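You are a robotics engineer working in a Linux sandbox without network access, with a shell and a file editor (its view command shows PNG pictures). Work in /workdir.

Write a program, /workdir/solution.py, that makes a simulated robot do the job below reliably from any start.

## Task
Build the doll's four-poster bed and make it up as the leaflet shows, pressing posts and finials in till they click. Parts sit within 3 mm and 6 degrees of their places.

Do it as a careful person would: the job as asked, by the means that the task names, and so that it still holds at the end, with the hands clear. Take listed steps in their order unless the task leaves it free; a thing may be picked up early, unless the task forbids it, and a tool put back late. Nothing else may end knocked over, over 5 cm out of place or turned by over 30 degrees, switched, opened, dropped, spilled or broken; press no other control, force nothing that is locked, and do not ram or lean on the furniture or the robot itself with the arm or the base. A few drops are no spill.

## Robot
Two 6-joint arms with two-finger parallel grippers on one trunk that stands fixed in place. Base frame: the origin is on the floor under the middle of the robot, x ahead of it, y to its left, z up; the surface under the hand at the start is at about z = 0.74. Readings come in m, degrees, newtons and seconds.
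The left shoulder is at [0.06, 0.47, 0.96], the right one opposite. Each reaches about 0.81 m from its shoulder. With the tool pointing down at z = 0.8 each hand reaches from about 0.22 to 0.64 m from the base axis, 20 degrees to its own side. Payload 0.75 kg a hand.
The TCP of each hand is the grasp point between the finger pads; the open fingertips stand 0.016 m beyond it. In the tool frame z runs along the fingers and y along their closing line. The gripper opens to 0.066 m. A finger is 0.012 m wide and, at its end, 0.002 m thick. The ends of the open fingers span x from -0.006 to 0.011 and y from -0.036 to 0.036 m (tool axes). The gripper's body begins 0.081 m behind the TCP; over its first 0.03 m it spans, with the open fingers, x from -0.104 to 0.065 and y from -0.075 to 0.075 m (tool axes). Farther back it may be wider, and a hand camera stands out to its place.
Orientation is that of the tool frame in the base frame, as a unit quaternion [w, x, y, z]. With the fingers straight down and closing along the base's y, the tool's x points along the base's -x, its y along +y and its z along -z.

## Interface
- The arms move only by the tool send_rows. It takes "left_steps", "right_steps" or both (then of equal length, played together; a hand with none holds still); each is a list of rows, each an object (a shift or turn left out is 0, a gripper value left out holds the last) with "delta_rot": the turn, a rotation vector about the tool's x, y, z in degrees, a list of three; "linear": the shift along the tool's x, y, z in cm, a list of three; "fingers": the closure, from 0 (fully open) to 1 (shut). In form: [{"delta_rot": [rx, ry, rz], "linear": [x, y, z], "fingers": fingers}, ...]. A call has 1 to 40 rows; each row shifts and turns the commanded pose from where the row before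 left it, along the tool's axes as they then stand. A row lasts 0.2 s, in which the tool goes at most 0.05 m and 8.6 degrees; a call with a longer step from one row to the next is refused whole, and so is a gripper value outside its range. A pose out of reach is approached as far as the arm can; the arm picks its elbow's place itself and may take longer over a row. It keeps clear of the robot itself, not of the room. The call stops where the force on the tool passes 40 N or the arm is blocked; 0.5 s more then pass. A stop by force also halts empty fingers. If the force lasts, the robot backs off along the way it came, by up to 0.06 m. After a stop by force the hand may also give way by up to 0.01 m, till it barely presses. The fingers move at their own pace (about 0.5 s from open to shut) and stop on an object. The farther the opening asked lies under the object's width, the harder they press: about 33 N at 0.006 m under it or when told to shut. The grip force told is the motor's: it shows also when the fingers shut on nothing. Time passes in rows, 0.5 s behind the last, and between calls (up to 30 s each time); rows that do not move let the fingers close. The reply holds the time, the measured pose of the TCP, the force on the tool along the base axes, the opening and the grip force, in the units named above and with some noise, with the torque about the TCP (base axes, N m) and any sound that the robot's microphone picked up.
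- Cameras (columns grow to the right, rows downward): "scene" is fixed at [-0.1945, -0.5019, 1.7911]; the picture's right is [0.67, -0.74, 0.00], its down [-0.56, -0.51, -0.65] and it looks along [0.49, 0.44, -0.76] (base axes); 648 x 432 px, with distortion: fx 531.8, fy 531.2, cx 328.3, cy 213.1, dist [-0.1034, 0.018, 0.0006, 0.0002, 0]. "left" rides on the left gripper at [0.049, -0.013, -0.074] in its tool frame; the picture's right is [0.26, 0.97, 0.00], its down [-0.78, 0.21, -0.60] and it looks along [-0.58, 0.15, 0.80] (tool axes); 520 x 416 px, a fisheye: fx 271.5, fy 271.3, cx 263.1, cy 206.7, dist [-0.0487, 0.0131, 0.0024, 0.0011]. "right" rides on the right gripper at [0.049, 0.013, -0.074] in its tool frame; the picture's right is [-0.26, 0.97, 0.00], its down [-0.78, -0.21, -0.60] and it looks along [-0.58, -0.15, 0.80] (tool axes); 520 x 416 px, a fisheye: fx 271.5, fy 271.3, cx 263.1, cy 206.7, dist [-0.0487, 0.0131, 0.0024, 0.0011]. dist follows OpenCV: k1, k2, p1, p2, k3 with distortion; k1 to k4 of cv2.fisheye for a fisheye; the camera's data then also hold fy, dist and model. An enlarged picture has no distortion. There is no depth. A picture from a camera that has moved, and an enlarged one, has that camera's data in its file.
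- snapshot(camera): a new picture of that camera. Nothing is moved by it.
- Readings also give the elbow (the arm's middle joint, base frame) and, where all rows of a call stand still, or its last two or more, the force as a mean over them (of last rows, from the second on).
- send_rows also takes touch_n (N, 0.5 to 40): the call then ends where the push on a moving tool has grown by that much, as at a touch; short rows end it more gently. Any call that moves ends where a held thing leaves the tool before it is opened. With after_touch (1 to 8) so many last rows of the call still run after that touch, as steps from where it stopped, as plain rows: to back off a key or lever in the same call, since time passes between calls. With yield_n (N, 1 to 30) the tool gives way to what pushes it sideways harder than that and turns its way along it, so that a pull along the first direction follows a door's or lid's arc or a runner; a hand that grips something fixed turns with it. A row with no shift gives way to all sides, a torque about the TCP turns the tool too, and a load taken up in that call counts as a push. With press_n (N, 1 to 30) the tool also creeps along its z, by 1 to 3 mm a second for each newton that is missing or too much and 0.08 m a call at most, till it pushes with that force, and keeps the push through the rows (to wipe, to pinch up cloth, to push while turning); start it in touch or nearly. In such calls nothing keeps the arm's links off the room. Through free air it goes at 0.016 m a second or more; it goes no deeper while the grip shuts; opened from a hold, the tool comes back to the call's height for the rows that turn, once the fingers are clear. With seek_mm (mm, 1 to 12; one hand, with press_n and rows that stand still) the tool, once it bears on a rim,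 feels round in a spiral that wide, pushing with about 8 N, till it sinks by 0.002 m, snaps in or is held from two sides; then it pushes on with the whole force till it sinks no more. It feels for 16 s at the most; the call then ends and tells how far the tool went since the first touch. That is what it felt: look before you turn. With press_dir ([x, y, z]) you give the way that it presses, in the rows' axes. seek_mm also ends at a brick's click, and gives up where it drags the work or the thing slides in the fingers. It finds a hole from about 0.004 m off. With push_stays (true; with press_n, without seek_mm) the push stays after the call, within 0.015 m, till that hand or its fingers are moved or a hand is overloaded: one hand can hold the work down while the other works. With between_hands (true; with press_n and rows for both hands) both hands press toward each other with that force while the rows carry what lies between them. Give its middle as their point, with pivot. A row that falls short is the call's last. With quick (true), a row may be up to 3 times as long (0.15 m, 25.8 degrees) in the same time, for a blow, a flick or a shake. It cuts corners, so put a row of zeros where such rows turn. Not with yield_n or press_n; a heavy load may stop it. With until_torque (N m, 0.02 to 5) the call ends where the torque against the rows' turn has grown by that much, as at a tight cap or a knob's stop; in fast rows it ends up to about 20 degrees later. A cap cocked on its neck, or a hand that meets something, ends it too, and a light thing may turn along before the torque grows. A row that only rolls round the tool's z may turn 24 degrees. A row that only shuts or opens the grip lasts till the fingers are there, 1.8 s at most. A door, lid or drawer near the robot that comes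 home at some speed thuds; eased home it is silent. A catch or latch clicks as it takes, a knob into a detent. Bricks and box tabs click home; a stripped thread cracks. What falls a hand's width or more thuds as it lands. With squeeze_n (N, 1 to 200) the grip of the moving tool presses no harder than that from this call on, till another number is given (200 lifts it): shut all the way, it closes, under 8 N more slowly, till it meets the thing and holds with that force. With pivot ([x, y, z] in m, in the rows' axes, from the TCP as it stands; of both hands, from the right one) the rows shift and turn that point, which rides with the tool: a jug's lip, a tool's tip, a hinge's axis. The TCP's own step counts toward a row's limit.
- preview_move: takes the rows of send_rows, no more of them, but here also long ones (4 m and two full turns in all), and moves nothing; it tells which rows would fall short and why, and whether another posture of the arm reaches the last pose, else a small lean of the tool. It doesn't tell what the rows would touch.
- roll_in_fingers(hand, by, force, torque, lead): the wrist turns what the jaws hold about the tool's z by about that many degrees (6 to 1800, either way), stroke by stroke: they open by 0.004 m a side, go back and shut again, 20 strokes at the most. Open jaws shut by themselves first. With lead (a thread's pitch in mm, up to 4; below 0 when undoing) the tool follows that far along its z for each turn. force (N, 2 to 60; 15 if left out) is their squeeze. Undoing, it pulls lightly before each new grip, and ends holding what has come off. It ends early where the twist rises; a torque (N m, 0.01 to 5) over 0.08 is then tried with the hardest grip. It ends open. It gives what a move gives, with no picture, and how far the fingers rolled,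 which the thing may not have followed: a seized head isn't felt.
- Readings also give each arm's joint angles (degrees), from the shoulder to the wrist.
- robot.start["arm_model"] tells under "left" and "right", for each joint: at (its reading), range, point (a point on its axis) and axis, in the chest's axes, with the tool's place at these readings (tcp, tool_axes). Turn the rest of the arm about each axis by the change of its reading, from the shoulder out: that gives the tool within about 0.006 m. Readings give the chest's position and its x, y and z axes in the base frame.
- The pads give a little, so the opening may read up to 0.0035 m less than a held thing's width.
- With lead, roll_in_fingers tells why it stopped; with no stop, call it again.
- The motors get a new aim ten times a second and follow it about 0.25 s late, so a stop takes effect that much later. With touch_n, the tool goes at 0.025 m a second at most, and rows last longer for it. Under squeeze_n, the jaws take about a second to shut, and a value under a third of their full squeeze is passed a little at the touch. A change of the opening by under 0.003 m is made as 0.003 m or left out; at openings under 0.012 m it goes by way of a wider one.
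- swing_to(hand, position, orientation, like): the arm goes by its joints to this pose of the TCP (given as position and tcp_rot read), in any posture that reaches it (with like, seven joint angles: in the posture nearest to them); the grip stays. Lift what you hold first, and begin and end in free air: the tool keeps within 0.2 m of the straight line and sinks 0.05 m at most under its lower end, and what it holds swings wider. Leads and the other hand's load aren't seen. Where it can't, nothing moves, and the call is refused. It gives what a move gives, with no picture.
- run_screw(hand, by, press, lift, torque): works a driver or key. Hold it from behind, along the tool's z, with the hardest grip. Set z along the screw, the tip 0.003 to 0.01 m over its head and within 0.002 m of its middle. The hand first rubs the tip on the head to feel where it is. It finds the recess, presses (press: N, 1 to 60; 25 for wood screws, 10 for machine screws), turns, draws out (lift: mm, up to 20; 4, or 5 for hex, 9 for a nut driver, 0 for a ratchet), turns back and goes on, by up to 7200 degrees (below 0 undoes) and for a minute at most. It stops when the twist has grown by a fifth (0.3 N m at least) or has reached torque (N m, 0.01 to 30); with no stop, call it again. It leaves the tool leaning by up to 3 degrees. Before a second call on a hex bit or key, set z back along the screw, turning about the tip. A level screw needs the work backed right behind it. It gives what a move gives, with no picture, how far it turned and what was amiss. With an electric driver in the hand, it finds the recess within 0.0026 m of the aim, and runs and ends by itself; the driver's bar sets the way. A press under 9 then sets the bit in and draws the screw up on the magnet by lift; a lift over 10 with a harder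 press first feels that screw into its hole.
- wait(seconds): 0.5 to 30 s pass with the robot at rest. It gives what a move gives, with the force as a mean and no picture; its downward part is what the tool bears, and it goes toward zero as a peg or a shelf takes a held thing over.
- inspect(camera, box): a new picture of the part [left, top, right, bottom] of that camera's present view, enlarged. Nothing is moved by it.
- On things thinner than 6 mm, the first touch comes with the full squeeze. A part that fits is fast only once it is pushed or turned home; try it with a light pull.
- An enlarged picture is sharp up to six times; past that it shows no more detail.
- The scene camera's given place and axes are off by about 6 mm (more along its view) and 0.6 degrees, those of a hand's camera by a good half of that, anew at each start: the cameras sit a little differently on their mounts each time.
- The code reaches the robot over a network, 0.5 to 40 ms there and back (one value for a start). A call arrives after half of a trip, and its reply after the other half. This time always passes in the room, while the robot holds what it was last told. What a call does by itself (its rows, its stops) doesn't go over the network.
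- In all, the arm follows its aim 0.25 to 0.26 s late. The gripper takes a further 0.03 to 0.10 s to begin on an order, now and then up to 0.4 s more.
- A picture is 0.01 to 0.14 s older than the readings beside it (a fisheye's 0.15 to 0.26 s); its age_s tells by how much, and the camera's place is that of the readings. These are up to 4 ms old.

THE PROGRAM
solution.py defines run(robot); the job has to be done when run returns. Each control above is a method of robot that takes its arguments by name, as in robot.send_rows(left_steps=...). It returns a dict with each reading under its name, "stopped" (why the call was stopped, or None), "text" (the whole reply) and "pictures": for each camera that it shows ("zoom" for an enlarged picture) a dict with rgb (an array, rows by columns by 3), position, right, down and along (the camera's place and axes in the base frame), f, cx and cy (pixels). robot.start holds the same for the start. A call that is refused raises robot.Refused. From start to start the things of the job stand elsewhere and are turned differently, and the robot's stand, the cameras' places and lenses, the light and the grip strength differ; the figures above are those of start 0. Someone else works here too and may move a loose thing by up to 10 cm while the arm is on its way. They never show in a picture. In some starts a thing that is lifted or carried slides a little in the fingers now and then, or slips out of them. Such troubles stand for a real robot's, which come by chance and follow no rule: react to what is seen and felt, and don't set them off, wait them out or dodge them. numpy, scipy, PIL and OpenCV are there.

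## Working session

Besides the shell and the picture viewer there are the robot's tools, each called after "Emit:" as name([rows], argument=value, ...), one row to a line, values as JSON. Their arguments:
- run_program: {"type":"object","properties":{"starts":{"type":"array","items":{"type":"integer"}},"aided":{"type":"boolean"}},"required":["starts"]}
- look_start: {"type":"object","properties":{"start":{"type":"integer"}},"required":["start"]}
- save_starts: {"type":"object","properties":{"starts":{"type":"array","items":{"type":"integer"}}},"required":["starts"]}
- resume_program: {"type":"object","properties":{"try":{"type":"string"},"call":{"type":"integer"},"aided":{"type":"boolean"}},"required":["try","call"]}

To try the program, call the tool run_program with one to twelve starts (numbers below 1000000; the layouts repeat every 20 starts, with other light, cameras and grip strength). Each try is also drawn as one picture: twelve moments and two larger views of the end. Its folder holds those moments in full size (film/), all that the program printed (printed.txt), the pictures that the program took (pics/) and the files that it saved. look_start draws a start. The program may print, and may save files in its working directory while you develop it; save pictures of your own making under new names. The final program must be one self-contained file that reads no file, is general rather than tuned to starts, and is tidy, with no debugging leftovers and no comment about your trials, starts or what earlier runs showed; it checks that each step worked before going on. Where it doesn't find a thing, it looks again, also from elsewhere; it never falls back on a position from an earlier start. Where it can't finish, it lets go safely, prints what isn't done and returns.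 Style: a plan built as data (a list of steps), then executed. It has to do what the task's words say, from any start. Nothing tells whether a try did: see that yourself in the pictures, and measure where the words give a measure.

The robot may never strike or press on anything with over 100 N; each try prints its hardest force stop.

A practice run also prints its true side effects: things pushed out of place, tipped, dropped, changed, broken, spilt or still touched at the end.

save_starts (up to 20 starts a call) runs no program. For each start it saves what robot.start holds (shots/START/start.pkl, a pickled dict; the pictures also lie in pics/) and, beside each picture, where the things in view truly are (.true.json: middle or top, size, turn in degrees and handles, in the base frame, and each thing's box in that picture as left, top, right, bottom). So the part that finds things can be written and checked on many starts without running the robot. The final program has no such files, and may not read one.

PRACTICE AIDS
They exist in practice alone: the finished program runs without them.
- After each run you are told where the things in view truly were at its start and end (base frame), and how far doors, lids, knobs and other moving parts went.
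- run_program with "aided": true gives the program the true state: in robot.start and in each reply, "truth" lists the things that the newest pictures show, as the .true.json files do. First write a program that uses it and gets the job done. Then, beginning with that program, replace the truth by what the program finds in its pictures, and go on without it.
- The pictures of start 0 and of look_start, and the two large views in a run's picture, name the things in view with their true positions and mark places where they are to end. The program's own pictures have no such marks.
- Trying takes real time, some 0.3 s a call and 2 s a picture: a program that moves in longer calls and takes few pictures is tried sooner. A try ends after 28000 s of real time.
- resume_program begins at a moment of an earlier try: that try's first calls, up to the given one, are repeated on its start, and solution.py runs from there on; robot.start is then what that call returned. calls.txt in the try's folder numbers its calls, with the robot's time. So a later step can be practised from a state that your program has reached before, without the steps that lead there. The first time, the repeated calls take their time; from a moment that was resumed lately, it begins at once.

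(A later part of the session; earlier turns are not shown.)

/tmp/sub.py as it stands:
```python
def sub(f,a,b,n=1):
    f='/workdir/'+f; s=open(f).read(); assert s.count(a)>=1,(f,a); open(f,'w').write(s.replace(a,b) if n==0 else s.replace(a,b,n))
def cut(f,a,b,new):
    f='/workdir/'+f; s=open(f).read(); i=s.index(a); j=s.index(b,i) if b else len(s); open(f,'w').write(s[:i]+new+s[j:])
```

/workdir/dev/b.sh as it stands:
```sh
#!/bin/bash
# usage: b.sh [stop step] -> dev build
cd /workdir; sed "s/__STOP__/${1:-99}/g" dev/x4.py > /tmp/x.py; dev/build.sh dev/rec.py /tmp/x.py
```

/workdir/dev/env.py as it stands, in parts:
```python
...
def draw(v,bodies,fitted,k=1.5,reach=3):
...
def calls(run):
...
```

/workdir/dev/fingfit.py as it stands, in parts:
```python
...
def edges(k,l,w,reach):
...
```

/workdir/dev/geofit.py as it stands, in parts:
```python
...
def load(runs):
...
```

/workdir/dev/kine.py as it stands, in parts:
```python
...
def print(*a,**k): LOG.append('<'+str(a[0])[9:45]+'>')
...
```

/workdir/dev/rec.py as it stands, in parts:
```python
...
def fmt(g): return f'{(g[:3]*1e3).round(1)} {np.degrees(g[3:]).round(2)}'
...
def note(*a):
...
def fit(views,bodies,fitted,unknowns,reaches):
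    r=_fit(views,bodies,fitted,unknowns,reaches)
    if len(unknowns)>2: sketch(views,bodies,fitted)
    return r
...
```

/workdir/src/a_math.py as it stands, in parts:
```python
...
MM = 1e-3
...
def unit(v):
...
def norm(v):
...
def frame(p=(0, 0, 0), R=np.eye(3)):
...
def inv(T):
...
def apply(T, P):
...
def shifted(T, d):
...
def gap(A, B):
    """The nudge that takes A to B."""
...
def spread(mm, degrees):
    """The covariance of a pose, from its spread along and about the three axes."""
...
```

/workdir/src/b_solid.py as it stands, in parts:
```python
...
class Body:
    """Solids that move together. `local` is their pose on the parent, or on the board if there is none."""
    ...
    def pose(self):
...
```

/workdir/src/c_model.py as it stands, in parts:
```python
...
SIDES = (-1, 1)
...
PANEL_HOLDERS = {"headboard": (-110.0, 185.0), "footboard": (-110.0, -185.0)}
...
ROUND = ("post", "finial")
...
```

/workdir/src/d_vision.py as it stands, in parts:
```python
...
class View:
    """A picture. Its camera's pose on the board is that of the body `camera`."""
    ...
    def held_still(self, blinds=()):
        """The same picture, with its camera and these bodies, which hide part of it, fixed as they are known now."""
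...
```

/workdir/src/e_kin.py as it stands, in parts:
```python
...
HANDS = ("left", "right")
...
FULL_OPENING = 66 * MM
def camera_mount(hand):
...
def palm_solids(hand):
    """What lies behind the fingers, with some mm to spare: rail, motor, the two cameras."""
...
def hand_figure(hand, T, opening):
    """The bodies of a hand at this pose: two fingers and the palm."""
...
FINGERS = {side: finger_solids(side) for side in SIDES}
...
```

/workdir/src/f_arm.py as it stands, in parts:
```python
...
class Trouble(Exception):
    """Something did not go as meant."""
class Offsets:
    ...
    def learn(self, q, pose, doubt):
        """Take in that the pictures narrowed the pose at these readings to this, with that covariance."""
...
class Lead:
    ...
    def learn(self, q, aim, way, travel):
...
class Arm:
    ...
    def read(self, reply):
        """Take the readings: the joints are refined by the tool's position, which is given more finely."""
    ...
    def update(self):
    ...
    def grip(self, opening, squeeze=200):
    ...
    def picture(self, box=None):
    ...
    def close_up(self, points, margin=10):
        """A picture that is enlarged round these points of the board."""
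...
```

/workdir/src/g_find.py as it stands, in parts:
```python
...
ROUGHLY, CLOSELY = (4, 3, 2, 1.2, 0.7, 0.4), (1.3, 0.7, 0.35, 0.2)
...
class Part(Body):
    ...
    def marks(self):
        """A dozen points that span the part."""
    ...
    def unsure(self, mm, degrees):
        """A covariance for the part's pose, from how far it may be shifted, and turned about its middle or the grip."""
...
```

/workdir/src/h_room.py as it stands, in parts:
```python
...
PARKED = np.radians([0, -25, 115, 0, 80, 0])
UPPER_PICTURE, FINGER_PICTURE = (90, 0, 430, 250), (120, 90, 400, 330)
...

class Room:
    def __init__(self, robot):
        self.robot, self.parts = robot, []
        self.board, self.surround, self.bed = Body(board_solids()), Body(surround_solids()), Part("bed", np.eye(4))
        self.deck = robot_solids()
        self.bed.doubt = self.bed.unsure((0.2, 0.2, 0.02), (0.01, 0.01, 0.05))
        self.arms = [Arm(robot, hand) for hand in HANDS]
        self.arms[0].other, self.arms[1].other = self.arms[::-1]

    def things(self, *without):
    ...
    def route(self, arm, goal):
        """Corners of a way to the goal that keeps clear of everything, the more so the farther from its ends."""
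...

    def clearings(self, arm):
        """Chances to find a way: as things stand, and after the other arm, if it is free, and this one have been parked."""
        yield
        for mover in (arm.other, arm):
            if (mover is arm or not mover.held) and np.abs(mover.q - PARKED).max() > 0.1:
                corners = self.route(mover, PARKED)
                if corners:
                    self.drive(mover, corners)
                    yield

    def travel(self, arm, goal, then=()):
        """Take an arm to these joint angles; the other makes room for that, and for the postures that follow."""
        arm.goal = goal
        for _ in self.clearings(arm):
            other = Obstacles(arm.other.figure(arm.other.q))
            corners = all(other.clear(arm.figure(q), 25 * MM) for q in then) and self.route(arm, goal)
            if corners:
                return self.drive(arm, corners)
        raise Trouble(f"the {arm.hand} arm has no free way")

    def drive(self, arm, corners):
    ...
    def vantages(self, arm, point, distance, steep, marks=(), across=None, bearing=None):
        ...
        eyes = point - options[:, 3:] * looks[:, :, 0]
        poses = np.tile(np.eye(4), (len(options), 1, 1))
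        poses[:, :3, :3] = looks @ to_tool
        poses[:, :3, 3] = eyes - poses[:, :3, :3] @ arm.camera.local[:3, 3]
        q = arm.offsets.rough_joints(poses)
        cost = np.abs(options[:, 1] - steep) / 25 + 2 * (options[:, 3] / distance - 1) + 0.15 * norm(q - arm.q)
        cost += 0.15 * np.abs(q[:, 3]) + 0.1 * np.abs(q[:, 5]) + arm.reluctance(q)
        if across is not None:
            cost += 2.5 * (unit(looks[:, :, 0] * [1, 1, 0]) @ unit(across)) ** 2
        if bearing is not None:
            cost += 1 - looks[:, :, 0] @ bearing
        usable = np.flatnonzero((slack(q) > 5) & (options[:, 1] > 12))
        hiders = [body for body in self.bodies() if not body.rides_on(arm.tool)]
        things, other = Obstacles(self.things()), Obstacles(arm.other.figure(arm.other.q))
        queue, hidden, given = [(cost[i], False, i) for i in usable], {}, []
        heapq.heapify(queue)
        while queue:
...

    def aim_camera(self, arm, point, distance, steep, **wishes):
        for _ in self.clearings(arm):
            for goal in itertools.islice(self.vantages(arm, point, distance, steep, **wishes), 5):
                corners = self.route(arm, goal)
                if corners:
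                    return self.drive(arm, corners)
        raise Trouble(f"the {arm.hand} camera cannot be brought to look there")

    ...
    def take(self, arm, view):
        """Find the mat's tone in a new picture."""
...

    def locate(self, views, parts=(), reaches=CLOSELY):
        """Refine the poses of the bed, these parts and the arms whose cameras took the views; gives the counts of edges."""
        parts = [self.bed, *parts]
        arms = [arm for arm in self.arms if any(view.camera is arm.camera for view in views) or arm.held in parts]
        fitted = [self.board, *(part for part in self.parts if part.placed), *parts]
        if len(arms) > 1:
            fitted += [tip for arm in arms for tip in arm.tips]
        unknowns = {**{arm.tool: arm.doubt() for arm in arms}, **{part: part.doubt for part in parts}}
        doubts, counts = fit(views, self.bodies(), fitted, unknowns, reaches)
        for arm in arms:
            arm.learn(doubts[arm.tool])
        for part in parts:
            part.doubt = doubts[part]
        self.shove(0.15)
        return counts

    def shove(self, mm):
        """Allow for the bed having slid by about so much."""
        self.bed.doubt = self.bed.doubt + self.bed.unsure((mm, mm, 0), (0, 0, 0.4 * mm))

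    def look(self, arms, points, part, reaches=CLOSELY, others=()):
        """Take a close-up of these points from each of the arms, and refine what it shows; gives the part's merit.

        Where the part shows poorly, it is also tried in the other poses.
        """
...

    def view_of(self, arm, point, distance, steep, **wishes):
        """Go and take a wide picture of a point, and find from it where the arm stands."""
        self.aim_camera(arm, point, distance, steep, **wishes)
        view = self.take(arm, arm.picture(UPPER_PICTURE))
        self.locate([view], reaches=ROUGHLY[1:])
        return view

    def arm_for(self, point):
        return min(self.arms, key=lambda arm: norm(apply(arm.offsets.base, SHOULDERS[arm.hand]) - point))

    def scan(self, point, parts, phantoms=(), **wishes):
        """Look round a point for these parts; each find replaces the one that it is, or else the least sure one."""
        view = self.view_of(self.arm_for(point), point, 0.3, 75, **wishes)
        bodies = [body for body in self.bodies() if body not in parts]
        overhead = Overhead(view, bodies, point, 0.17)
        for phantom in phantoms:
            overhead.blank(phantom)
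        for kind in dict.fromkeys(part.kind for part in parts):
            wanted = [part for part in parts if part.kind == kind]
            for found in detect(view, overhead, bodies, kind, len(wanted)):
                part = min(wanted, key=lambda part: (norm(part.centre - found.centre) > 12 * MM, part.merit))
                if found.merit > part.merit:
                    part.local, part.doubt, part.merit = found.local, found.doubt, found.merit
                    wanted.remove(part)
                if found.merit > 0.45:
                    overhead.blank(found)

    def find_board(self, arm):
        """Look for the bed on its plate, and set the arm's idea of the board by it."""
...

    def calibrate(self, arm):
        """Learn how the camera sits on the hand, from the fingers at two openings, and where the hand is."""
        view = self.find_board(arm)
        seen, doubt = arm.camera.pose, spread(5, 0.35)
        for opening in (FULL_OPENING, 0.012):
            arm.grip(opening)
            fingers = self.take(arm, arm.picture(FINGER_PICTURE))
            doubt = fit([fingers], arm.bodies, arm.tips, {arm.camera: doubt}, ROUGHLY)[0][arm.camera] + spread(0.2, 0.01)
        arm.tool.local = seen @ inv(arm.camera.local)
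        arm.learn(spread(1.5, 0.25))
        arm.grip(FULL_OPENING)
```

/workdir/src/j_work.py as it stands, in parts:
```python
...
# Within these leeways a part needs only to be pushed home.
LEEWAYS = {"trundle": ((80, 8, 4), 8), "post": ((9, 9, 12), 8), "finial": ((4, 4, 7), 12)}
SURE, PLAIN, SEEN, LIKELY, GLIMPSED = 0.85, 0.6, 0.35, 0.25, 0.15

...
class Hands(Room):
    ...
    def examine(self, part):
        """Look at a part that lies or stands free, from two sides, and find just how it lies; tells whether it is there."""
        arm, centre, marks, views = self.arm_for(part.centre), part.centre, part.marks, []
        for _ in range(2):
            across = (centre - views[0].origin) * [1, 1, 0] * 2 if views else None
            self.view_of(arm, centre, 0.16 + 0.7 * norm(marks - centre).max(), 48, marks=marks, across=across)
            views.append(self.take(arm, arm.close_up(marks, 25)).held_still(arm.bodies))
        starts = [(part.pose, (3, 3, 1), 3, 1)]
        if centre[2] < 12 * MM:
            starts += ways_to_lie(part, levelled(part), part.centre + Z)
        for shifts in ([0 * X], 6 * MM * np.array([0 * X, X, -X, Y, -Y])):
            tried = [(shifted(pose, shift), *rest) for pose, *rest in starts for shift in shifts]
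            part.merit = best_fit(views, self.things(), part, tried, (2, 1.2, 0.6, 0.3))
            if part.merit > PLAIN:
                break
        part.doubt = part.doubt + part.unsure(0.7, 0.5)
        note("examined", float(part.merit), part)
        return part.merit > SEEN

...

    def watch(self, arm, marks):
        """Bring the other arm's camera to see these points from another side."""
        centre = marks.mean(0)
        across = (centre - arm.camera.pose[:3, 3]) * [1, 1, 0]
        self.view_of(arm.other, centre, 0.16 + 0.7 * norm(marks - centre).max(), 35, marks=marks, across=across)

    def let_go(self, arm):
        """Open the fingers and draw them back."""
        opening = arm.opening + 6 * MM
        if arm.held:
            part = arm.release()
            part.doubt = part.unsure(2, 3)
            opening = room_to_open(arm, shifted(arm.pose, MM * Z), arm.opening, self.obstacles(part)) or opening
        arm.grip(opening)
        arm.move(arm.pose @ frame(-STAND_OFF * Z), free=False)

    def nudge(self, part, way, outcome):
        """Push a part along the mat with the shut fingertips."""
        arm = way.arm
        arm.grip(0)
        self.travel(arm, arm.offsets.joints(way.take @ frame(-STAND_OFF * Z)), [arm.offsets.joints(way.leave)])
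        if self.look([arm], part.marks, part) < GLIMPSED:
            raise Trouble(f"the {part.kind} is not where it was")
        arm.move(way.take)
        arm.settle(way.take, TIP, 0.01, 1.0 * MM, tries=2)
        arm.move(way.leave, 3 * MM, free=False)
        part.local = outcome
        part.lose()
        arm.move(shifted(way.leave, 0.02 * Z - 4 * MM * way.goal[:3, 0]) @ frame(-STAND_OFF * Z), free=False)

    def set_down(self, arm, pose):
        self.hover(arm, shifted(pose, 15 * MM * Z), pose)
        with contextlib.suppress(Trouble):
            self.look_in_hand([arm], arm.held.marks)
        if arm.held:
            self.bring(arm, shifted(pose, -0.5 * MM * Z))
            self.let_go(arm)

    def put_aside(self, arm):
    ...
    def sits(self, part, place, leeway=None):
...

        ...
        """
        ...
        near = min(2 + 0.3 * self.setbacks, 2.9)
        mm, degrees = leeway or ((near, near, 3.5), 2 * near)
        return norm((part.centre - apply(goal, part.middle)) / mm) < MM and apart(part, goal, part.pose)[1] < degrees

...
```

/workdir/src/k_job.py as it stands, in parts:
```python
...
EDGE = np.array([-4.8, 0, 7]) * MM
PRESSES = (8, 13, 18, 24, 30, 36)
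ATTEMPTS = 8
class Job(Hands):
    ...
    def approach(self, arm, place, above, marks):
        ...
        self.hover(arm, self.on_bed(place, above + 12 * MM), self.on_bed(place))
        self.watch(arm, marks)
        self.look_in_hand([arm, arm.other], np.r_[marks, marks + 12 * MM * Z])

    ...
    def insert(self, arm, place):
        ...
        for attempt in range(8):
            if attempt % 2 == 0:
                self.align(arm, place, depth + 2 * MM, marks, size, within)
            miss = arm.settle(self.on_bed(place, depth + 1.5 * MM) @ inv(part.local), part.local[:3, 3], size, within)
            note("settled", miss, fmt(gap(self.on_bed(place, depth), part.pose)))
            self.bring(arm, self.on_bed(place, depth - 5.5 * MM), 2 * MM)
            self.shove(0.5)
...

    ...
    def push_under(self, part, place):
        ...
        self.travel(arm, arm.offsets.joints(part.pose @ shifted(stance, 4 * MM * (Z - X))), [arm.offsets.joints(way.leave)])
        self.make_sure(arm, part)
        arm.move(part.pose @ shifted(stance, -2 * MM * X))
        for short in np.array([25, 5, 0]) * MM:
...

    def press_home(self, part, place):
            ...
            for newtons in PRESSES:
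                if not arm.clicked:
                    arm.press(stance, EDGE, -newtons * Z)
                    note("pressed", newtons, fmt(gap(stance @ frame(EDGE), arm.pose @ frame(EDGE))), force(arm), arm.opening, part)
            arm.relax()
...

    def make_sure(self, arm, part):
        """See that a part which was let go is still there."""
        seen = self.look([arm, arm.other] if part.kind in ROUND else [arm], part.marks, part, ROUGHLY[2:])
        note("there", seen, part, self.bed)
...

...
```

```bash
cd /workdir; cp -r src /tmp/src_031; cat > /tmp/e1.py <<'EOF'
exec(open('/tmp/sub.py').read())
R='src/h_room.py'
cut(R,'    def clearings(self, arm):','    def travel(self','''    def park(self, arm):
        """Take an arm out of the way if it can be; tells whether it has moved."""
        corners = np.abs(arm.q - PARKED).max() > 0.1 and self.route(arm, PARKED)
        if corners:
            self.drive(arm, corners)
        return bool(corners)

    def clearings(self, arm, alone=False):
        """Chances to find a way: as things stand, and after the other arm, if it is free, and this one have been parked."""
        yield
        for mover in [arm] if alone or arm.other.held else [arm.other, arm, arm.other]:
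            if self.park(mover):
                yield

''')
sub(R,'''    def aim_camera(self, arm, point, distance, steep, **wishes):
        for _ in self.clearings(arm):''','''    def aim_camera(self, arm, point, distance, steep, alone=False, **wishes):
        for _ in self.clearings(arm, alone):''')
cut(R,'    def locate(self, views','    def shove(','''    def locate(self, views, parts=(), reaches=CLOSELY):
        """Refine the poses of the bed, these parts and the arms whose cameras took the views; gives the counts of edges.

        Parts that lie loosely in their places help, but are not trusted to be just there.
        """
        parts, placed = [self.bed, *parts], [part for part in self.parts if part.placed]
        arms = [arm for arm in self.arms if any(view.camera is arm.camera for view in views) or arm.held in parts]
        fitted = [self.board, *placed, *parts]
        if len(arms) > 1:
            fitted += [tip for arm in arms for tip in arm.tips]
        loose = {part: part.local for part in placed if part.kind not in (*ROUND, "canopy")}
        unknowns = {**{arm.tool: arm.doubt() for arm in arms}, **{part: part.doubt for part in parts},
                    **{part: part.unsure(0.8, 1.5) for part in loose}}
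        doubts, counts = fit(views, self.bodies(), fitted, unknowns, reaches)
        for arm in arms:
            arm.learn(doubts[arm.tool])
        for part in parts:
            part.doubt = doubts[part]
        for part in loose:
            part.local = loose[part]
        self.shove(0.15)
        return counts

''')
cut(R,'    def view_of(self','    def arm_for(','''    def overview(self, arm):
        """Take a wide picture, and find from it where the arm stands."""
        view = self.take(arm, arm.picture(UPPER_PICTURE))
        self.locate([view], reaches=ROUGHLY[1:])
        return view

    def close_in(self, arm, marks, steep, **wishes):
        """Bring the arm's camera to see these points from near by."""
        centre = marks.mean(0)
        self.aim_camera(arm, centre, 0.16 + 0.7 * norm(marks - centre).max(), steep, marks=marks, **wishes)
        self.overview(arm)

''')
sub(R,'''        view = self.view_of(self.arm_for(point), point, 0.3, 75, **wishes)
        bodies =''','''        arm = self.arm_for(point)
        self.park(arm.other)
        self.aim_camera(arm, point, 0.3, 75, **wishes)
        if arm.opening < 0.9 * FULL_OPENING:
            arm.grip(FULL_OPENING)
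        view = self.overview(arm)
        bodies =''')
cut(R,'    def calibrate(self',None,'''    def calibrate(self, arm):
        """Learn how the camera sits on the hand, from the fingers at two openings, and where the hand is."""
        self.find_board(arm)
        seen, shots, results = arm.camera.pose, [], []
        for opening in (0.012, FULL_OPENING):
            arm.grip(opening)
            shots.append((self.take(arm, arm.picture(FINGER_PICTURE)), arm.opening))
        for shift in 7 * MM * np.r_[[0 * X], np.eye(3), -np.eye(3)]:
            arm.camera.local, doubt, shares = shifted(camera_mount(arm.hand), shift), spread(5, 0.35), []
            for view, arm.opening in shots[::-1] + shots:
                arm.update()
                doubts, counts = fit([view], arm.bodies, arm.tips, {arm.camera: doubt}, ROUGHLY)
                doubt = doubts[arm.camera] + spread(0.2, 0.01)
                hits, total = np.sum(list(counts.values()), 0)
                shares.append(hits / (total + 3))
            results.append((min(shares[2:]) - 10 * norm(shift), arm.camera.local))
        share, arm.camera.local = max(results, key=lambda result: result[0])
        note("calibrated", arm.hand, [round(float(r[0]), 2) for r in results], fmt(gap(camera_mount(arm.hand), arm.camera.local)))
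        if share < 0.35:
            raise Trouble(f"the {arm.hand} camera does not make out the fingers")
        arm.tool.local = seen @ inv(arm.camera.local)
        arm.learn(spread(1.5, 0.25))
''')
W='src/j_work.py'
cut(W,'        arm, centre, marks, views = self.arm_for','        starts = [(part.pose','''        arm, centre, marks, views = self.arm_for(part.centre), part.centre, part.marks, []
        for _ in range(2):
            self.close_in(arm, marks, 48, across=centre - views[0].origin if views else None)
            views.append(self.take(arm, arm.close_up(marks, 25)).held_still(arm.bodies))
''')
cut(W,'    def watch(self','    def let_go(','''    def watch(self, arm, marks, beside):
        """Bring the other arm's camera to see these points, from another side than the camera of the arm `beside` does."""
        self.close_in(arm.other, marks, 35, across=marks.mean(0) - beside.camera.pose[:3, 3], alone=True)

''')
sub(R,'unit(across)) ** 2','unit(across * [1, 1, 0])) ** 2')
sub(W,'''LEEWAYS = {"trundle": ((80, 8, 4), 8), "post": ((9, 9, 12), 8), "finial": ((4, 4, 7), 12)}''','''LEEWAYS = {"trundle": ((80, 8, 4), 8), "post": ((9, 9, 12), 8), "finial": ((4, 4, 7), 12)}
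IN_A_SLOT = (3, 5, 3.5), 8''')
sub(W,'''leeway or ((near, near, 3.5), 2 * near)''','''leeway or (IN_A_SLOT if part.kind in PANEL_HOLDERS else ((near, near, 3.5), 2 * near))''')
J='src/k_job.py'
sub(J,'self.watch(arm, marks)','self.watch(arm, marks, arm)')
sub(J,'''            if attempt % 2 == 0:
''','''            if attempt % 2 == 0:
                if attempt:
                    self.look([arm, arm.other], marks, part)
                    self.watch(arm, marks, arm.other)
''')
sub(J,'(8, 13, 18, 24, 30, 36)','(8, 13, 18, 24, 30, 35, 40)')
sub(J,'''            self.make_sure(arm, part)
            stance = shifted(way.take, apply(part.pose, top)''','''            with contextlib.suppress(Trouble):
                self.watch(arm, np.r_[part.marks, [apply(arm.pose, EDGE)]], arm)
            around = apply(part.pose, top) + 0.04 * np.r_[np.eye(3), -np.eye(3)]
            seen = self.look([arm, arm.other], np.r_[part.marks, around], part, ROUGHLY[2:])
            note("there", seen, part, self.bed)
            stance = shifted(way.take, apply(part.pose, top)''')
sub(J,'''                if not arm.clicked:
                    arm.press''','''                if not arm.clicked and apply(arm.pose, EDGE)[2] > apply(stance, EDGE)[2] - 8 * MM:
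                    arm.press''')
sub(J,'''            if not arm.clicked:
                raise Trouble(f"the {part.kind} did not click")''','''            if not arm.clicked:
                part.begun = False
                raise Trouble(f"the {part.kind} did not click")''')
sub(J,'self.look([arm, arm.other] if part.kind in ROUND else [arm], part.marks','self.look([arm], part.marks')
sub('dev/rec.py','if len(unknowns)>2: sketch','if sum(not getattr(u,"placed",False) for u in unknowns)>2: sketch')
EOF
python3 /tmp/e1.py; grep -h "pressed" runs/031_*/log.txt | awk '{print $4,$5,$6,$7,$8,$9}' | sed 's/\[ */[/' | head -40; cat dev/at.py dev/hv.py
```

```text
8 [-0.7 -0.5 -0. ] [0.14
13 [-0.6 -0. -0.3] [ 0.19
18 [-0.9 -0.3 -0.6] [ 0.29
24 [-0.6 -0.5 -1.7] [0.07 0.28
8 [-0.7 0.6 0.2] [-0.17 0.32
8 [-0.7 -1.1 -0.6] [0.37 0.5
13 [-0.7 -1.3 -0.9] [ 0.28
18 [-0.2 -1.3 -1.8] [ 0.18
8 [-0.1 -0.1 -0.7] [-0.34 0.34
13 [-1. 0.6 -1.5] [-0.31 0.59
8 [-0.6 0.4 -0.4] [-0.09 0.15
13 [-0.7 -0.1 -0.8] [-0.25 0.32
18 [-0.8 0.4 -1.6] [-0.03 0.33
8 [-0.8 -0.2 -0.5] [ 0.18
13 [-0.8 0.9 -0.8] [-0.11 0.31
18 [-1.1 1. -1.8] [ 0.42
8 [-0.8 0.5 -1.2] [-0.18 0.41
8 [-0.6 0.5 -1. ] [
13 [-0.5 0.5 -1.9] [0.21 0.03
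8 [-0.7 0.7 0.3] [0.03 0.02
13 [-1.1 -0.1 -1. ] [-0.5
8 [-0.4 -0.1 -0.9] [-0.18 -0.08
13 [0.1 -0.8 -2.1] [-0.36
8 [-0.3 0.2 0.3] [-0.08 -0.16
13 [-0.6 -0.1 -1. ] [-0.21
8 [0.4 -0.8 0.9] [
13 [0.4 -1.1 0.7] [
18 [-0.1 -1. -0.3] [ 0.34
8 [0.3 -0.3 -0.8] [-0.21
13 [-0.3 -0.4 -1.9] [-0.43 -0.04
8 [-0.4 0.1 -0.4] [ 0.24
13 [-0. -0.7 -1.2] [ 0.31
8 [-0.4 -0.6 -0.5] [0.07 0.13
13 [-0.3 -1. -1.8] [-0.16 0.11
8 [-1.8 0.7 -0.3] [ 0.42
13 [-1.5 0.6 -1.4] [ 0.4
8 [-1. 0.3 -0.6] [ 0.32
13 [-1.3 -0.2 -1.8] [ 0.3
8 [-0.3 -0.8 0.3] [ 0.26
13 [-0.4 -0.7 -1. ] [
# offline: room state of a dump, with both arms at the readings of a later call.  usage: exec(open('dev/at.py').read()); R=room_at(run,tag,call)
exec(open('/workdir/dev/env.py').read())
def room_at(run,tag,call=None,src=None):
    D=pickle.load(open(f'/workdir/runs/{src or run}/'+('peek.pkl' if tag=='peek' else f'state_{tag}.pkl'),'rb'))
    class F: start=D['start']
    R=Job(F); R.parts=[Part(d['kind']) for d in D['parts']]
    for p,d in zip(R.parts,D['parts']): p.__dict__.update(d); p.parent=R.bed if p.placed else None
    if 'bed' in D: R.bed.local,R.bed.doubt=D['bed']
    L=calls(run); n0=int(round(first_call(run)))
    for a,d in zip(R.arms,D['arms']):
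        a.offsets.__dict__.update(d['o']); a.lead.__dict__.update(d['l']); a.camera.local=d['cam']; a.mat_tone=d['tone']; a.aim=d['aim']
        k=(call or D['n'])-n0
        while 'left_position' not in L[k][2]: k-=1
        a.read(L[k][2])
    R.L,R.n0=L,n0
    return R
def first_call(run): return len(open(f'/workdir/runs/{run}/calls.txt').read().strip().split('\n'))-(len(calls(run))-1)
# offline: harvested fits as (record, views, bodies, part)
exec(open('/workdir/dev/env.py').read())
from scipy.spatial.transform import Rotation
def load_harvest(run):
    f=open(f'/workdir/runs/{run}/harvest.pkl','rb'); H=[]
    while True:
        try: x=pickle.load(f); H+=x if isinstance(x,list) else [x]
        except EOFError: return H
def harvested(run,want):
    L=calls(run)
    H=load_harvest(run)
    for h in H:
        if h['part'] is None or not want(h['tag'],h['parts'][h['part']][0]): continue
        V=[]
        for d in h['views']:
            v=View(next(iter(L[d['call']][2]['pictures'].values())),Body(local=d['cam'])); v.mat=d['mat']; V.append(v)
            if h['tag']=='examine':
                hand=L[d['call']][1]['camera']; i=HANDS.index(hand); k=d['call']
                while hand+'_width' not in L[k][2]: k-=1
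                mount=[inv(x['arms'][i][1])@w['cam'] for x in H for w in x['views'] if w['hand']==[hand]][0]
                v.blinds=hand_figure(hand,d['cam']@inv(mount),L[k][2][hand+'_width'])[:2]
        h['run']=run; h['O']=truth(int(run.split('start')[1]))[1]; yield h,V
def scene(h):
    P=[Part(k,pose,1) for k,pose,placed,carried in h['parts']]
    for p,(k,pose,placed,carried) in zip(P,h['parts']): p.placed=placed
    B=[Body(board_solids()),Body(surround_solids()),Part('bed',h['bed']),*P]
    if h['tag']!='examine': B+=[b for hand,T,o in h['arms'] for b in hand_figure(hand,T,o)]
    return B,P[h['part']]
def true_of(h,part):
    L=[t for t in h['truth'] or [] if KIND.get(t['name'])==part.kind]
    if not L: return None
    t=min(L,key=lambda t:norm(np.array(t['centre'])-h['O']-part.centre)); return np.array(t['centre'])-h['O'],t['yaw']+90,t['tilt']
```

```bash
cd /workdir; export OMP_NUM_THREADS=1 OPENBLAS_NUM_THREADS=1; cat > /tmp/e2.py <<'EOF'
exec(open('/tmp/sub.py').read())
R='src/h_room.py'
cut(R,'    def calibrate(self',None,'''    def calibrate(self, arm):
        """Learn how the camera sits on the hand, from the fingers at two openings, and where the hand is."""
        self.find_board(arm)
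        seen, shots = arm.camera.pose, []
        for opening in (FULL_OPENING, 0.012):
            arm.grip(opening)
            shots.append((self.take(arm, arm.picture(FINGER_PICTURE)), arm.opening))
        arm.grip(FULL_OPENING)
        starts = 7 * MM * np.r_[[0 * X], np.eye(3), -np.eye(3)]
        share, mount = max((mount_from(shots, arm.hand, shift) for shift in starts), key=lambda result: result[0])
        note("calibrated", arm.hand, float(share), fmt(gap(camera_mount(arm.hand), mount)))
        if share < 0.35:
            raise Trouble(f"the {arm.hand} camera does not make out the fingers")
        arm.camera.local, arm.tool.local = mount, seen @ inv(mount)
        arm.learn(spread(1.5, 0.25))
''')
sub(R,'''class Room:
''','''def mount_from(shots, hand, shift):
    """Fit a camera's pose on the hand to (picture, opening) of the fingers; gives the share of their edges found, and the pose."""
    camera, doubt, shares = Body(local=shifted(camera_mount(hand), shift)), spread(5, 0.35), []
    for view, opening in shots:
        view = copy.copy(view)
        view.camera = camera
        tips, roots = ([Body(FINGERS[side][k:k + 1], frame(side * opening / 2 * Y)) for side in SIDES] for k in (0, 1))
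        doubts, counts = fit([view], [Body(palm_solids(hand)), *tips, *roots], tips, {camera: doubt}, ROUGHLY)
        doubt = doubts[camera] + spread(0.2, 0.01)
        hits, total = np.sum(list(counts.values()), 0)
        shares.append(hits / (total + 3))
    return min(shares) - 10 * norm(shift), camera.local


class Room:
''')
EOF
python3 /tmp/e2.py; cat dev/env.py; dev/b.sh; cat > /tmp/t.py <<'EOF'
exec(open('/workdir/dev/env.py').read())
import glob,time,os
for d in sorted(glob.glob('/workdir/runs/031_*'))+sorted(glob.glob('/workdir/runs/030_*')):
    run=os.path.basename(d)
    if not os.path.exists(d+'/state_survey.pkl'): continue
    D=pickle.load(open(d+'/state_survey.pkl','rb')); 
    f=open(d+'/calls.pkl','rb'); L=[pickle.load(f) for _ in range(D['n'])]
    for i,hand in enumerate(HANDS):
        shots=[]
        for k,(name,a,r) in enumerate(L):
            if name=='inspect' and a['camera']==hand and tuple(a['box'])==FINGER_PICTURE:
                v=View(next(iter(r['pictures'].values())),None); v.mat=D['arms'][i]['tone']; shots.append((v,L[k-1][2][hand+'_width']))
        t=time.time(); res=[mount_from(shots[:2],hand,s) for s in 7*MM*np.r_[[0*X],np.eye(3),-np.eye(3)]]
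        s,m=max(res,key=lambda r:r[0])
        print(run,hand,np.round([r[0] for r in res],2),(gap(camera_mount(hand),m)[:3]*1e3).round(1),'vs old',(gap(D['arms'][i]['cam'],m)[:3]*1e3).round(1),round(time.time()-t,1))
EOF
python3 /tmp/t.py
```

```text
import pickle,sys,json,glob,time,os
for f in sorted(glob.glob('/workdir/src/[a-z]_*.py')): exec(compile(open(f).read(),f,'exec'))
np.set_printoptions(precision=4,suppress=True,linewidth=200)
sys.path.insert(0,'/workdir/dev')
from mont import mont
def truth(start):
    T={}
    for c in ['scene','left','right']:
        for t in json.load(open(f'/workdir/shots/{start%20}/pics/000_{c}.true.json'))['things']: T[(t['name'],tuple(t['centre']))]=t
    tr=list(T.values()); b=[t for t in tr if 'grey' in t['name']][0]['centre']
    return tr,np.array([b[0],b[1],0.749])
def readpose(p,O=0): return frame(p['position']-O,Rotation.from_matrix(np.c_[p['right'],p['down'],p['along']]).as_matrix())
def draw(v,bodies,fitted,k=1.5,reach=3):
    im=cv2.resize(v.rgb.astype(np.uint8),None,fx=k,fy=k,interpolation=cv2.INTER_CUBIC)
    P,u,n,m,o=outline(v,bodies,fitted,4)
    if not len(P): return im
    off,s=find_edges(v,u,n,m,reach)
    for j,x in enumerate(u): cv2.circle(im,tuple(((x+0.5)*k*16-8).astype(int)),12,(0,255,0) if abs(off[j])<1.2 and s[j]>.12 else (255,0,255),-1,cv2.LINE_AA,4)
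    return im
def calls(run):
    f=open(f'/workdir/runs/{run}/calls.pkl' if '/' not in run else run+'/calls.pkl','rb'); L=[]
    while True:
        try: L.append(pickle.load(f))
        except EOFError: return L
def pics(run): return [(k,n,a,next(iter(r['pictures'].values()))) for k,(n,a,r) in enumerate(calls(run)) if n in('snapshot','inspect') and isinstance(r,dict)]
KIND={'linen trundle':'trundle','striped mattress':'mattress','patchwork quilt':'quilt','bed pillow':'pillow','canopy frame':'canopy','brass finial':'finial','bed post':'post','headboard':'headboard','footboard':'footboard'}
LYING=frame([0,0,.0059],turn(Y,90))
def middle_of(kind): P=np.concatenate([s.points for s in SHAPES[kind]]); return (P.min(0)+P.max(0))/2
def survey(run):
    out=[]
    for d in pickle.load(open(f'/workdir/runs/{run}/survey.pkl','rb')):
        v=View(dict(rgb=d['rgb'],f=d['f'][0],fy=d['f'][1],cx=d['c'][0],cy=d['c'][1]),Body(local=d['cam'])); v.rgb=d['rgb'].astype(np.float32); v.mat=d['mat']
        out.append((v,d['centre'],hand_figure(d['hand'],d['T'],.066)))
    return out
def examined(kind):
    out=[]
    for f in sorted(glob.glob('/workdir/runs/*/examined.pkl')):
        for k,pose,vs,txt in pickle.load(open(f,'rb')):
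            if k==kind:
                V=[]
                for d in vs:
                    v=View(dict(rgb=d['rgb'],f=d['f'][0],fy=d['f'][1],cx=d['c'][0],cy=d['c'][1]),Body(local=d['cam'])); v.rgb=d['rgb']; v.mat=d['mat']; V.append(v)
                out.append((pose,V,txt))
    return out
2290 solution.py
031_start0 left [ 0.82  0.75  0.75  0.75 -0.05 -0.07  0.74] [0.6 3.6 3.1] vs old [0. 0. 0.] 1.3
031_start0 right [0.78 0.71 0.71 0.7  0.7  0.71 0.71] [2.8 0.6 1.7] vs old [-0.  0. -0.] 1.3
031_start13 left [0.86 0.79 0.01 0.79 0.02 0.79 0.79] [ 5.3 -3.6 -3. ] vs old [-0. -0.  0.] 1.0
031_start13 right [ 0.87 -0.06  0.2   0.8   0.81  0.81  0.8 ] [-3.7 -1.6  0.9] vs old [ 0. -0.  0.] 1.1
031_start14 left [ 0.76 -0.06 -0.06  0.67  0.68  0.69  0.69] [-1.6 -2.6  1.5] vs old [ 0.  0. -0.] 1.0
031_start14 right [ 0.81  0.73 -0.01  0.74  0.02  0.74  0.74] [ 2.2 -1.6 -1.9] vs old [ 0. -0.  0.] 1.0
031_start15 left [0.79 0.72 0.   0.72 0.   0.71 0.71] [ 4.2 -3.7 -0.1] vs old [-0.  0.  0.] 1.0
031_start15 right [0.85 0.77 0.77 0.78 0.78 0.77 0.76] [-1.5 -0.6  3.1] vs old [ 0. -0.  0.] 1.0
031_start16 left [0.86 0.8  0.8  0.79 0.33 0.79 0.8 ] [ 4.2 -0.6 -5.1] vs old [ 0. -0.  0.] 0.9
031_start16 right [0.84 0.78 0.77 0.77 0.77 0.77 0.77] [-1.1 -0.6  0.4] vs old [ 0.  0. -0.] 0.9
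031_start18 left [ 0.81  0.74  0.74  0.74  0.75 -0.03  0.74] [ 1.  -0.  -0.8] vs old [0. 0. 0.] 1.3
031_start18 right [ 0.12 -0.04 -0.06 -0.04 -0.03 -0.04 -0.07] [-4.7 -0.8 -1.4] vs old [ 0.2  0.  -0.6] 1.2
031_start21 left [ 0.86  0.78 -0.02  0.79  0.79  0.79  0.79] [ 0.8 -3.6 -0.5] vs old [-0. -0.  0.] 1.0
031_start21 right [0.82 0.   0.44 0.74 0.75 0.75 0.75] [-5.9 -1.6  5.3] vs old [ 0. -0. -0.] 1.1
031_start22 left [ 0.87  0.8   0.8   0.8   0.8  -0.04  0.8 ] [ 0.8  0.5 -0.9] vs old [ 0.  0. -0.] 1.1
031_start22 right [ 0.84 -0.03  0.39  0.77  0.77  0.77  0.76] [-3.8 -2.5  3.9] vs old [-0. -0.  0.] 1.1
031_start25 left [0.87 0.8  0.8  0.8  0.8  0.8  0.8 ] [-1.2 -0.4  2.6] vs old [-0. -0. -0.] 1.1
031_start25 right [ 0.81  0.74 -0.04  0.74 -0.03  0.74  0.74] [ 4.4 -1.7  0.8] vs old [0. 0. 0.] 1.2
031_start4 left [ 0.78  0.71  0.71  0.71  0.71 -0.05  0.71] [ 2.   0.4 -1.3] vs old [-0. -0. -0.] 1.2
031_start4 right [ 0.83 -0.02  0.76  0.76  0.76  0.77  0.76] [-2.4  0.4  4.5] vs old [-0.  0. -0.] 1.1
031_start7 left [0.87 0.8  0.17 0.8  0.8  0.8  0.8 ] [ 1.5 -2.7 -5.8] vs old [-0.  0.  0.] 1.0
031_start7 right [ 0.74  0.68  0.12  0.68 -0.04  0.67  0.29] [ 2.7 -1.8  3.5] vs old [ 0.  0. -0.] 1.0
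031_start8 left [ 0.54 -0.03  0.75  0.75  0.24 -0.03  0.21] [-4.1  4.2 10.3] vs old [-0.1  0.1  0.4] 1.0
031_start8 right [ 0.78 -0.02  0.72  0.71  0.71 -0.05  0.71] [-2.3  4.9 -1.8] vs old [0. 0. 0.] 1.0
030_start20 left [ 0.87  0.8   0.8   0.8  -0.04  0.8   0.8 ] [ 3.3 -0.3 -2.7] vs old [0. 0. 0.] 1.0
030_start20 right [0.8  0.72 0.72 0.72 0.73 0.73 0.73] [1.1 0.4 4.9] vs old [ 0.  0. -0.] 1.0
030_start24 left [ 0.87 -0.02  0.8   0.8   0.8   0.8   0.8 ] [-2.1 -0.4  3.1] vs old [-0. -0. -0.] 1.0
030_start24 right [0.84 0.08 0.16 0.78 0.78 0.78 0.07] [-6.1 -2.4  4.6] vs old [ 0. -0. -0.] 1.1
030_start26 left [ 0.86 -0.01  0.79  0.79  0.79  0.79  0.79] [-3.7 -1.  -0.1] vs old [ 0.  0. -0.] 1.1
030_start26 right [0.81 0.74 0.74 0.73 0.74 0.74 0.74] [-0.2 -0.1  0.5] vs old [-0. -0. -0.] 1.1
030_start30 left [ 0.81  0.75 -0.04  0.75  0.75  0.76  0.75] [ 2.7 -3.4 -2. ] vs old [-0.  0.  0.] 0.9
030_start30 right [ 0.82 -0.07  0.51  0.75  0.75  0.76  0.41] [-3.6 -3.1  5. ] vs old [ 0. -0. -0.] 1.1
030_start33 left [0.81 0.02 0.75 0.75 0.74 0.75 0.75] [-0.8 -0.5 -2.6] vs old [ 0. -0.  0.] 1.2
030_start33 right [ 0.96 -0.03  0.9   0.9   0.89  0.89  0.89] [-3.6  1.6 -1.6] vs old [-0.  0. -0.] 1.1
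030_start54 left [0.83 0.14 0.76 0.76 0.76 0.76 0.55] [-3.3  2.4  4.9] vs old [0. 0. 0.] 1.0
030_start54 right [0.73 0.66 0.66 0.66 0.02 0.2  0.66] [ 5.9  0.4 -1.2] vs old [ 0. -0. -0.] 1.0
```

```bash
cd /workdir; export OMP_NUM_THREADS=1 OPENBLAS_NUM_THREADS=1; cat > /tmp/t.py <<'EOF'
exec(open('/workdir/dev/env.py').read())
ims=[]
for run,i in (('031_start18',1),('031_start8',0)):
    d='/workdir/runs/'+run; hand=HANDS[i]
    D=pickle.load(open(d+'/state_survey.pkl','rb')); 
    f=open(d+'/calls.pkl','rb'); L=[pickle.load(f) for _ in range(D['n'])]
    shots=[]
    for k,(name,a,r) in enumerate(L):
        if name=='inspect' and a['camera']==hand and tuple(a['box'])==FINGER_PICTURE:
            v=View(next(iter(r['pictures'].values())),None); v.mat=D['arms'][i]['tone']; shots.append((v,L[k-1][2][hand+'_width']))
    S=list(7*MM*np.array(list(itertools.product((-1,0,1),repeat=3))))
    res=[mount_from(shots[:2],hand,s) for s in S]
    o=np.argsort([-r[0]-10*norm(s) for r,s in zip(res,S)])
    for k in o[:6]: print(run,S[k]*1e3,round(res[k][0]+10*norm(S[k]),2),(gap(camera_mount(hand),res[k][1])[:3]*1e3).round(1),np.degrees(gap(camera_mount(hand),res[k][1])[3:]).round(2))
    for v,op in shots[:2]:
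        v.camera=Body(local=res[o[0]][1]); B=hand_figure(hand,np.eye(4),op); ims.append(cv2.resize(draw(v,B,B[:2],1),(600,520)))
cv2.imwrite('/tmp/a.png',np.vstack([np.hstack(ims[:2]),np.hstack(ims[2:])])[...,::-1])
EOF
python3 /tmp/t.py
```

```text
031_start18 [-7.  0.  7.] 0.84 [-9.1  1.1  9.9] [ 0.07  0.03 -0.14]
031_start18 [-7.  7.  7.] 0.84 [-9.1  1.1  9.9] [ 0.08  0.03 -0.14]
031_start18 [7. 7. 0.] 0.17 [ 6.   7.6 -0.1] [ 0.04  0.01 -0.02]
031_start18 [-7. -7.  0.] 0.17 [-7.9 -4.5  1.1] [ 0.05  0.12 -0.04]
031_start18 [-7.  7.  0.] 0.15 [-6.9  4.5  0.8] [ 0.06 -0.03 -0.02]
031_start18 [0. 0. 0.] 0.12 [-4.7 -0.8 -1.4] [ 0.11 -0.06 -0.04]
031_start8 [-7.  0.  7.] 0.82 [-4.1  4.1 10.3] [-0.1  -0.19 -0.17]
031_start8 [0. 0. 7.] 0.82 [-4.1  4.1 10.3] [-0.1  -0.19 -0.17]
031_start8 [0. 7. 7.] 0.82 [-4.1  4.2 10.3] [-0.09 -0.19 -0.16]
031_start8 [0. 7. 0.] 0.82 [-4.1  4.2 10.3] [-0.09 -0.19 -0.16]
031_start8 [-7.  7.  7.] 0.81 [-4.1  4.2 10.3] [-0.09 -0.19 -0.16]
031_start8 [0. 0. 0.] 0.54 [-4.   4.1  9.9] [-0.08 -0.16 -0.2 ]
```

```bash
cd /workdir; export OMP_NUM_THREADS=1 OPENBLAS_NUM_THREADS=1; cat > /tmp/e3.py <<'EOF'
exec(open('/tmp/sub.py').read())
R='src/h_room.py'
cut(R,'def mount_from(','class Room:','''def mount_from(shots, hand):
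    """Fit a camera's pose on the hand to (picture, opening) of the fingers; gives the share of their edges found, and the pose."""
    results = []
    for shift in sorted(5 * MM * np.array(list(itertools.product(range(-2, 3), range(-1, 2), range(-2, 3)))), key=norm):
        camera, doubt, shares = Body(local=shifted(camera_mount(hand), shift)), spread(5, 0.35), []
        for view, opening in shots:
            view = copy.copy(view)
            view.camera = camera
            tips, roots = ([Body(FINGERS[side][k:k + 1], frame(side * opening / 2 * Y)) for side in SIDES] for k in (0, 1))
            doubts, counts = fit([view], [Body(palm_solids(hand)), *tips, *roots], tips, {camera: doubt}, ROUGHLY)
            doubt = doubts[camera] + spread(0.2, 0.01)
            hits, total = np.sum(list(counts.values()), 0)
            shares.append(hits / (total + 3))
        results.append((min(shares), camera.local))
        if min(shares) > 0.68:
            break
    return max(results, key=lambda result: result[0])


''')
cut(R,'        starts = 7 * MM','        note("calibrated"','''        share, mount = mount_from(shots, arm.hand)
''')
sub(R,'share < 0.35','share < 0.4')
EOF
python3 /tmp/e3.py; cat > /tmp/t.py <<'EOF'
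exec(open('/workdir/dev/env.py').read())
for run,i in (('031_start18',1),('031_start8',0),('031_start7',1)):
    d='/workdir/runs/'+run; hand=HANDS[i]
    D=pickle.load(open(d+'/state_survey.pkl','rb')); 
    f=open(d+'/calls.pkl','rb'); L=[pickle.load(f) for _ in range(D['n'])]
    shots=[]
    for k,(name,a,r) in enumerate(L):
        if name=='inspect' and a['camera']==hand and tuple(a['box'])==FINGER_PICTURE:
            v=View(next(iter(r['pictures'].values())),None); v.mat=D['arms'][i]['tone']; shots.append((v,L[k-1][2][hand+'_width']))
    t=time.time(); s,m=mount_from(shots,hand); print(run,s,(gap(camera_mount(hand),m)[:3]*1e3).round(1),time.time()-t)
EOF
python3 /tmp/t.py; cat dev/kine.py; cat dev/dry.py | head -40
```

```text
031_start18 0.8394495412844036 [-9.1  1.1  9.9] 1.4325995445251465
031_start8 0.8156028368794326 [-4.1  4.1 10.3] 0.3636298179626465
031_start7 0.7434782608695653 [ 2.7 -1.8  3.5] 0.13463473320007324
# offline: the whole job without physics or vision, to test planning, routes and vantages on the true layouts
exec(open('/workdir/dev/env.py').read())
class Fake:
    class Refused(Exception): pass
    def __init__(s,start): s.start=pickle.load(open(f'/workdir/shots/{start}/start.pkl','rb'))
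LOG=[]; VERB=os.environ.get('V')
def note(*a):
    if a[0] in('plan','press plan'): LOG.append((a[1][0] if a[0]=='plan' else 'p'+a[1][0])+f'{a[2]:.1f}'+(f'({a[4]}>{a[5]})' if a[0]=='plan' else ''))
    if a[0]=='nudge': LOG.append(f'NUDGE{a[1][0]}{a[2]:.1f}')
def fmt(g): return ''
def force(a): return 0
G={}
def true_part(t,O):
    k=KIND[t['name']]; p=Part(k,merit=1); c=np.array(t['centre'])-O
    R=turn(Z,t['yaw']+90)
    if k=='finial': R=turn(Z,t['yaw'])@turn(Y,90)
    p.local=frame(c-R@p.middle,R)
    p.local[2,3]-=apply(p.local,p.corners)[:,2].min()+(.009 if c[2]<0.002 else 0)
    return p
def send(s,aims,rest=1):
    R=G['R']; G['calls']+=1
    for k,q in enumerate(aims):
        G['rows']+=1
        if slack(q)<-3: LOG.append('!limit')
        if k%2==0 and not G.get('press'):
            F=s.figure(q); c=Obstacles([b for b in R.things() if b is not G.get('part')]).clearance(F[:5],.002)
            if c<-.0005: LOG.append(f'!hit{c*1e3:.1f}'); break
    s.q=s.aim=np.array(aims[-1]); s.update()
Arm.send=send
def grip(s,opening,squeeze=200):
    s.opening=G.pop('w',0) if opening==0 else opening; s.update(); G['calls']+=1
Arm.grip=grip
def press(s,T,point,force): s.clicked=True
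Arm.press=press
Lead.at=lambda s,q,way: np.zeros(6)
Lead.learn=lambda *a: None
def settle(s,T,point,size,within,tries=6): s.move(T); return 0.
Arm.settle=settle
Room.look=lambda s,arms,points,part,*a: 1.
def view_of(s,arm,point,distance,steep,**w): s.aim_camera(arm,point,distance,steep,**w)
Room.view_of=view_of
def examine(s,part):
    arm,centre,marks,o=s.arm_for(part.centre),part.centre,part.marks,None
    for _ in range(2):
        s.view_of(arm,centre,.16+.7*norm(marks-centre).max(),48,marks=marks,across=None if o is None else (centre-o)*[1,1,0]*2); o=arm.camera.pose[:3,3]
    G['part']=part; return True
Hands.examine=examine
_t=Hands.take_up
def take_up(s,part,way): G['w']=way.width; _t(s,part,way)
Hands.take_up=take_up
def lose(s): pass
Part.lose=lose
import builtins
def print(*a,**k): LOG.append('<'+str(a[0])[9:45]+'>')
def room_for(start):
    R=Job(Fake(start%20)); tr,O=truth(start); G.update(R=R,calls=0,rows=0)
    for a in R.arms: 
        if start>=20:
            r=np.random.default_rng(start*2+(a.hand=='left')); w=r.normal(size=3)*np.radians(2.3); a.offsets.state[39:42]=w; a.offsets.state[36:39]=r.normal(size=3)*.003
        a.offsets.base=frame(-O); a.q=a.aim=PARKED; a.update()
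    R.parts=[true_part(t,O) for t in tr if t['name'] in KIND]
    for k,(x,y) in PANEL_HOLDERS.items():
        if not any(p.kind==k for p in R.parts): R.parts.append(Part(k,at(x,y,0),1))
    for x,y in POST_HOLDERS:
        if not any(norm(p.centre[:2]-[x*MM,y*MM])<.01 for p in R.parts): R.parts.append(Part('post',at(x,y,0),1))
    return R
def test(start):
    global ATTEMPTS; ATTEMPTS=2
    R=room_for(start); LOG.clear(); T0=time.time()
    for step in PLAN:
        LOG.append('|'+step.kind[:3])
        ps=[p for p in R.parts if p.kind==step.kind and not p.placed]
        if not ps: LOG.append('?'); continue
        if not R.do(step):
            LOG.append('FAIL'); p=ps[0]
            for a in R.arms:
                if a.held: a.release()
            p.local,p.parent,p.placed=step.place,R.bed,True
    R.wind_up()
    builtins.print(start,' '.join(LOG),G['calls'],G['rows'],round(time.time()-T0),flush=True)
if __name__=='__main__':
    import multiprocessing as mp
    with mp.Pool(2) as P: P.map(test,[int(a) for a in sys.argv[1:]] or range(20),1)
# replays recorded replies through solution.py (arguments are ignored)
import sys,pickle,os,numpy as np
def calls(run):
    f=open(f'/workdir/runs/{run}/calls.pkl','rb'); L=[]
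    while True:
        try: L.append(pickle.load(f))
        except EOFError: return L
class End(BaseException): pass
class Replay:
    class Refused(Exception): pass
    def __init__(s,run): s.L=calls(run); s.start=s.L[0][2]; s.i=0
    def __getattr__(s,name):
        def call(**k):
            s.i+=1
            if s.i>=len(s.L): raise End('end of record')
            n,a,r=s.L[s.i]
            if n!=name or a.get('camera')!=k.get('camera'): raise End(f'call {s.i}: {name} but recorded {n}')
            if isinstance(r,str): raise s.Refused(r)
            return r
        return call
if __name__=='__main__':
    os.makedirs('/tmp/dry',exist_ok=True); os.chdir('/tmp/dry'); G={'__name__':'sol'}; exec(compile(open('/workdir/solution.py').read(),'solution.py','exec'),G)
    try: G['run'](Replay(sys.argv[1]))
    except End as e: print(e)
```

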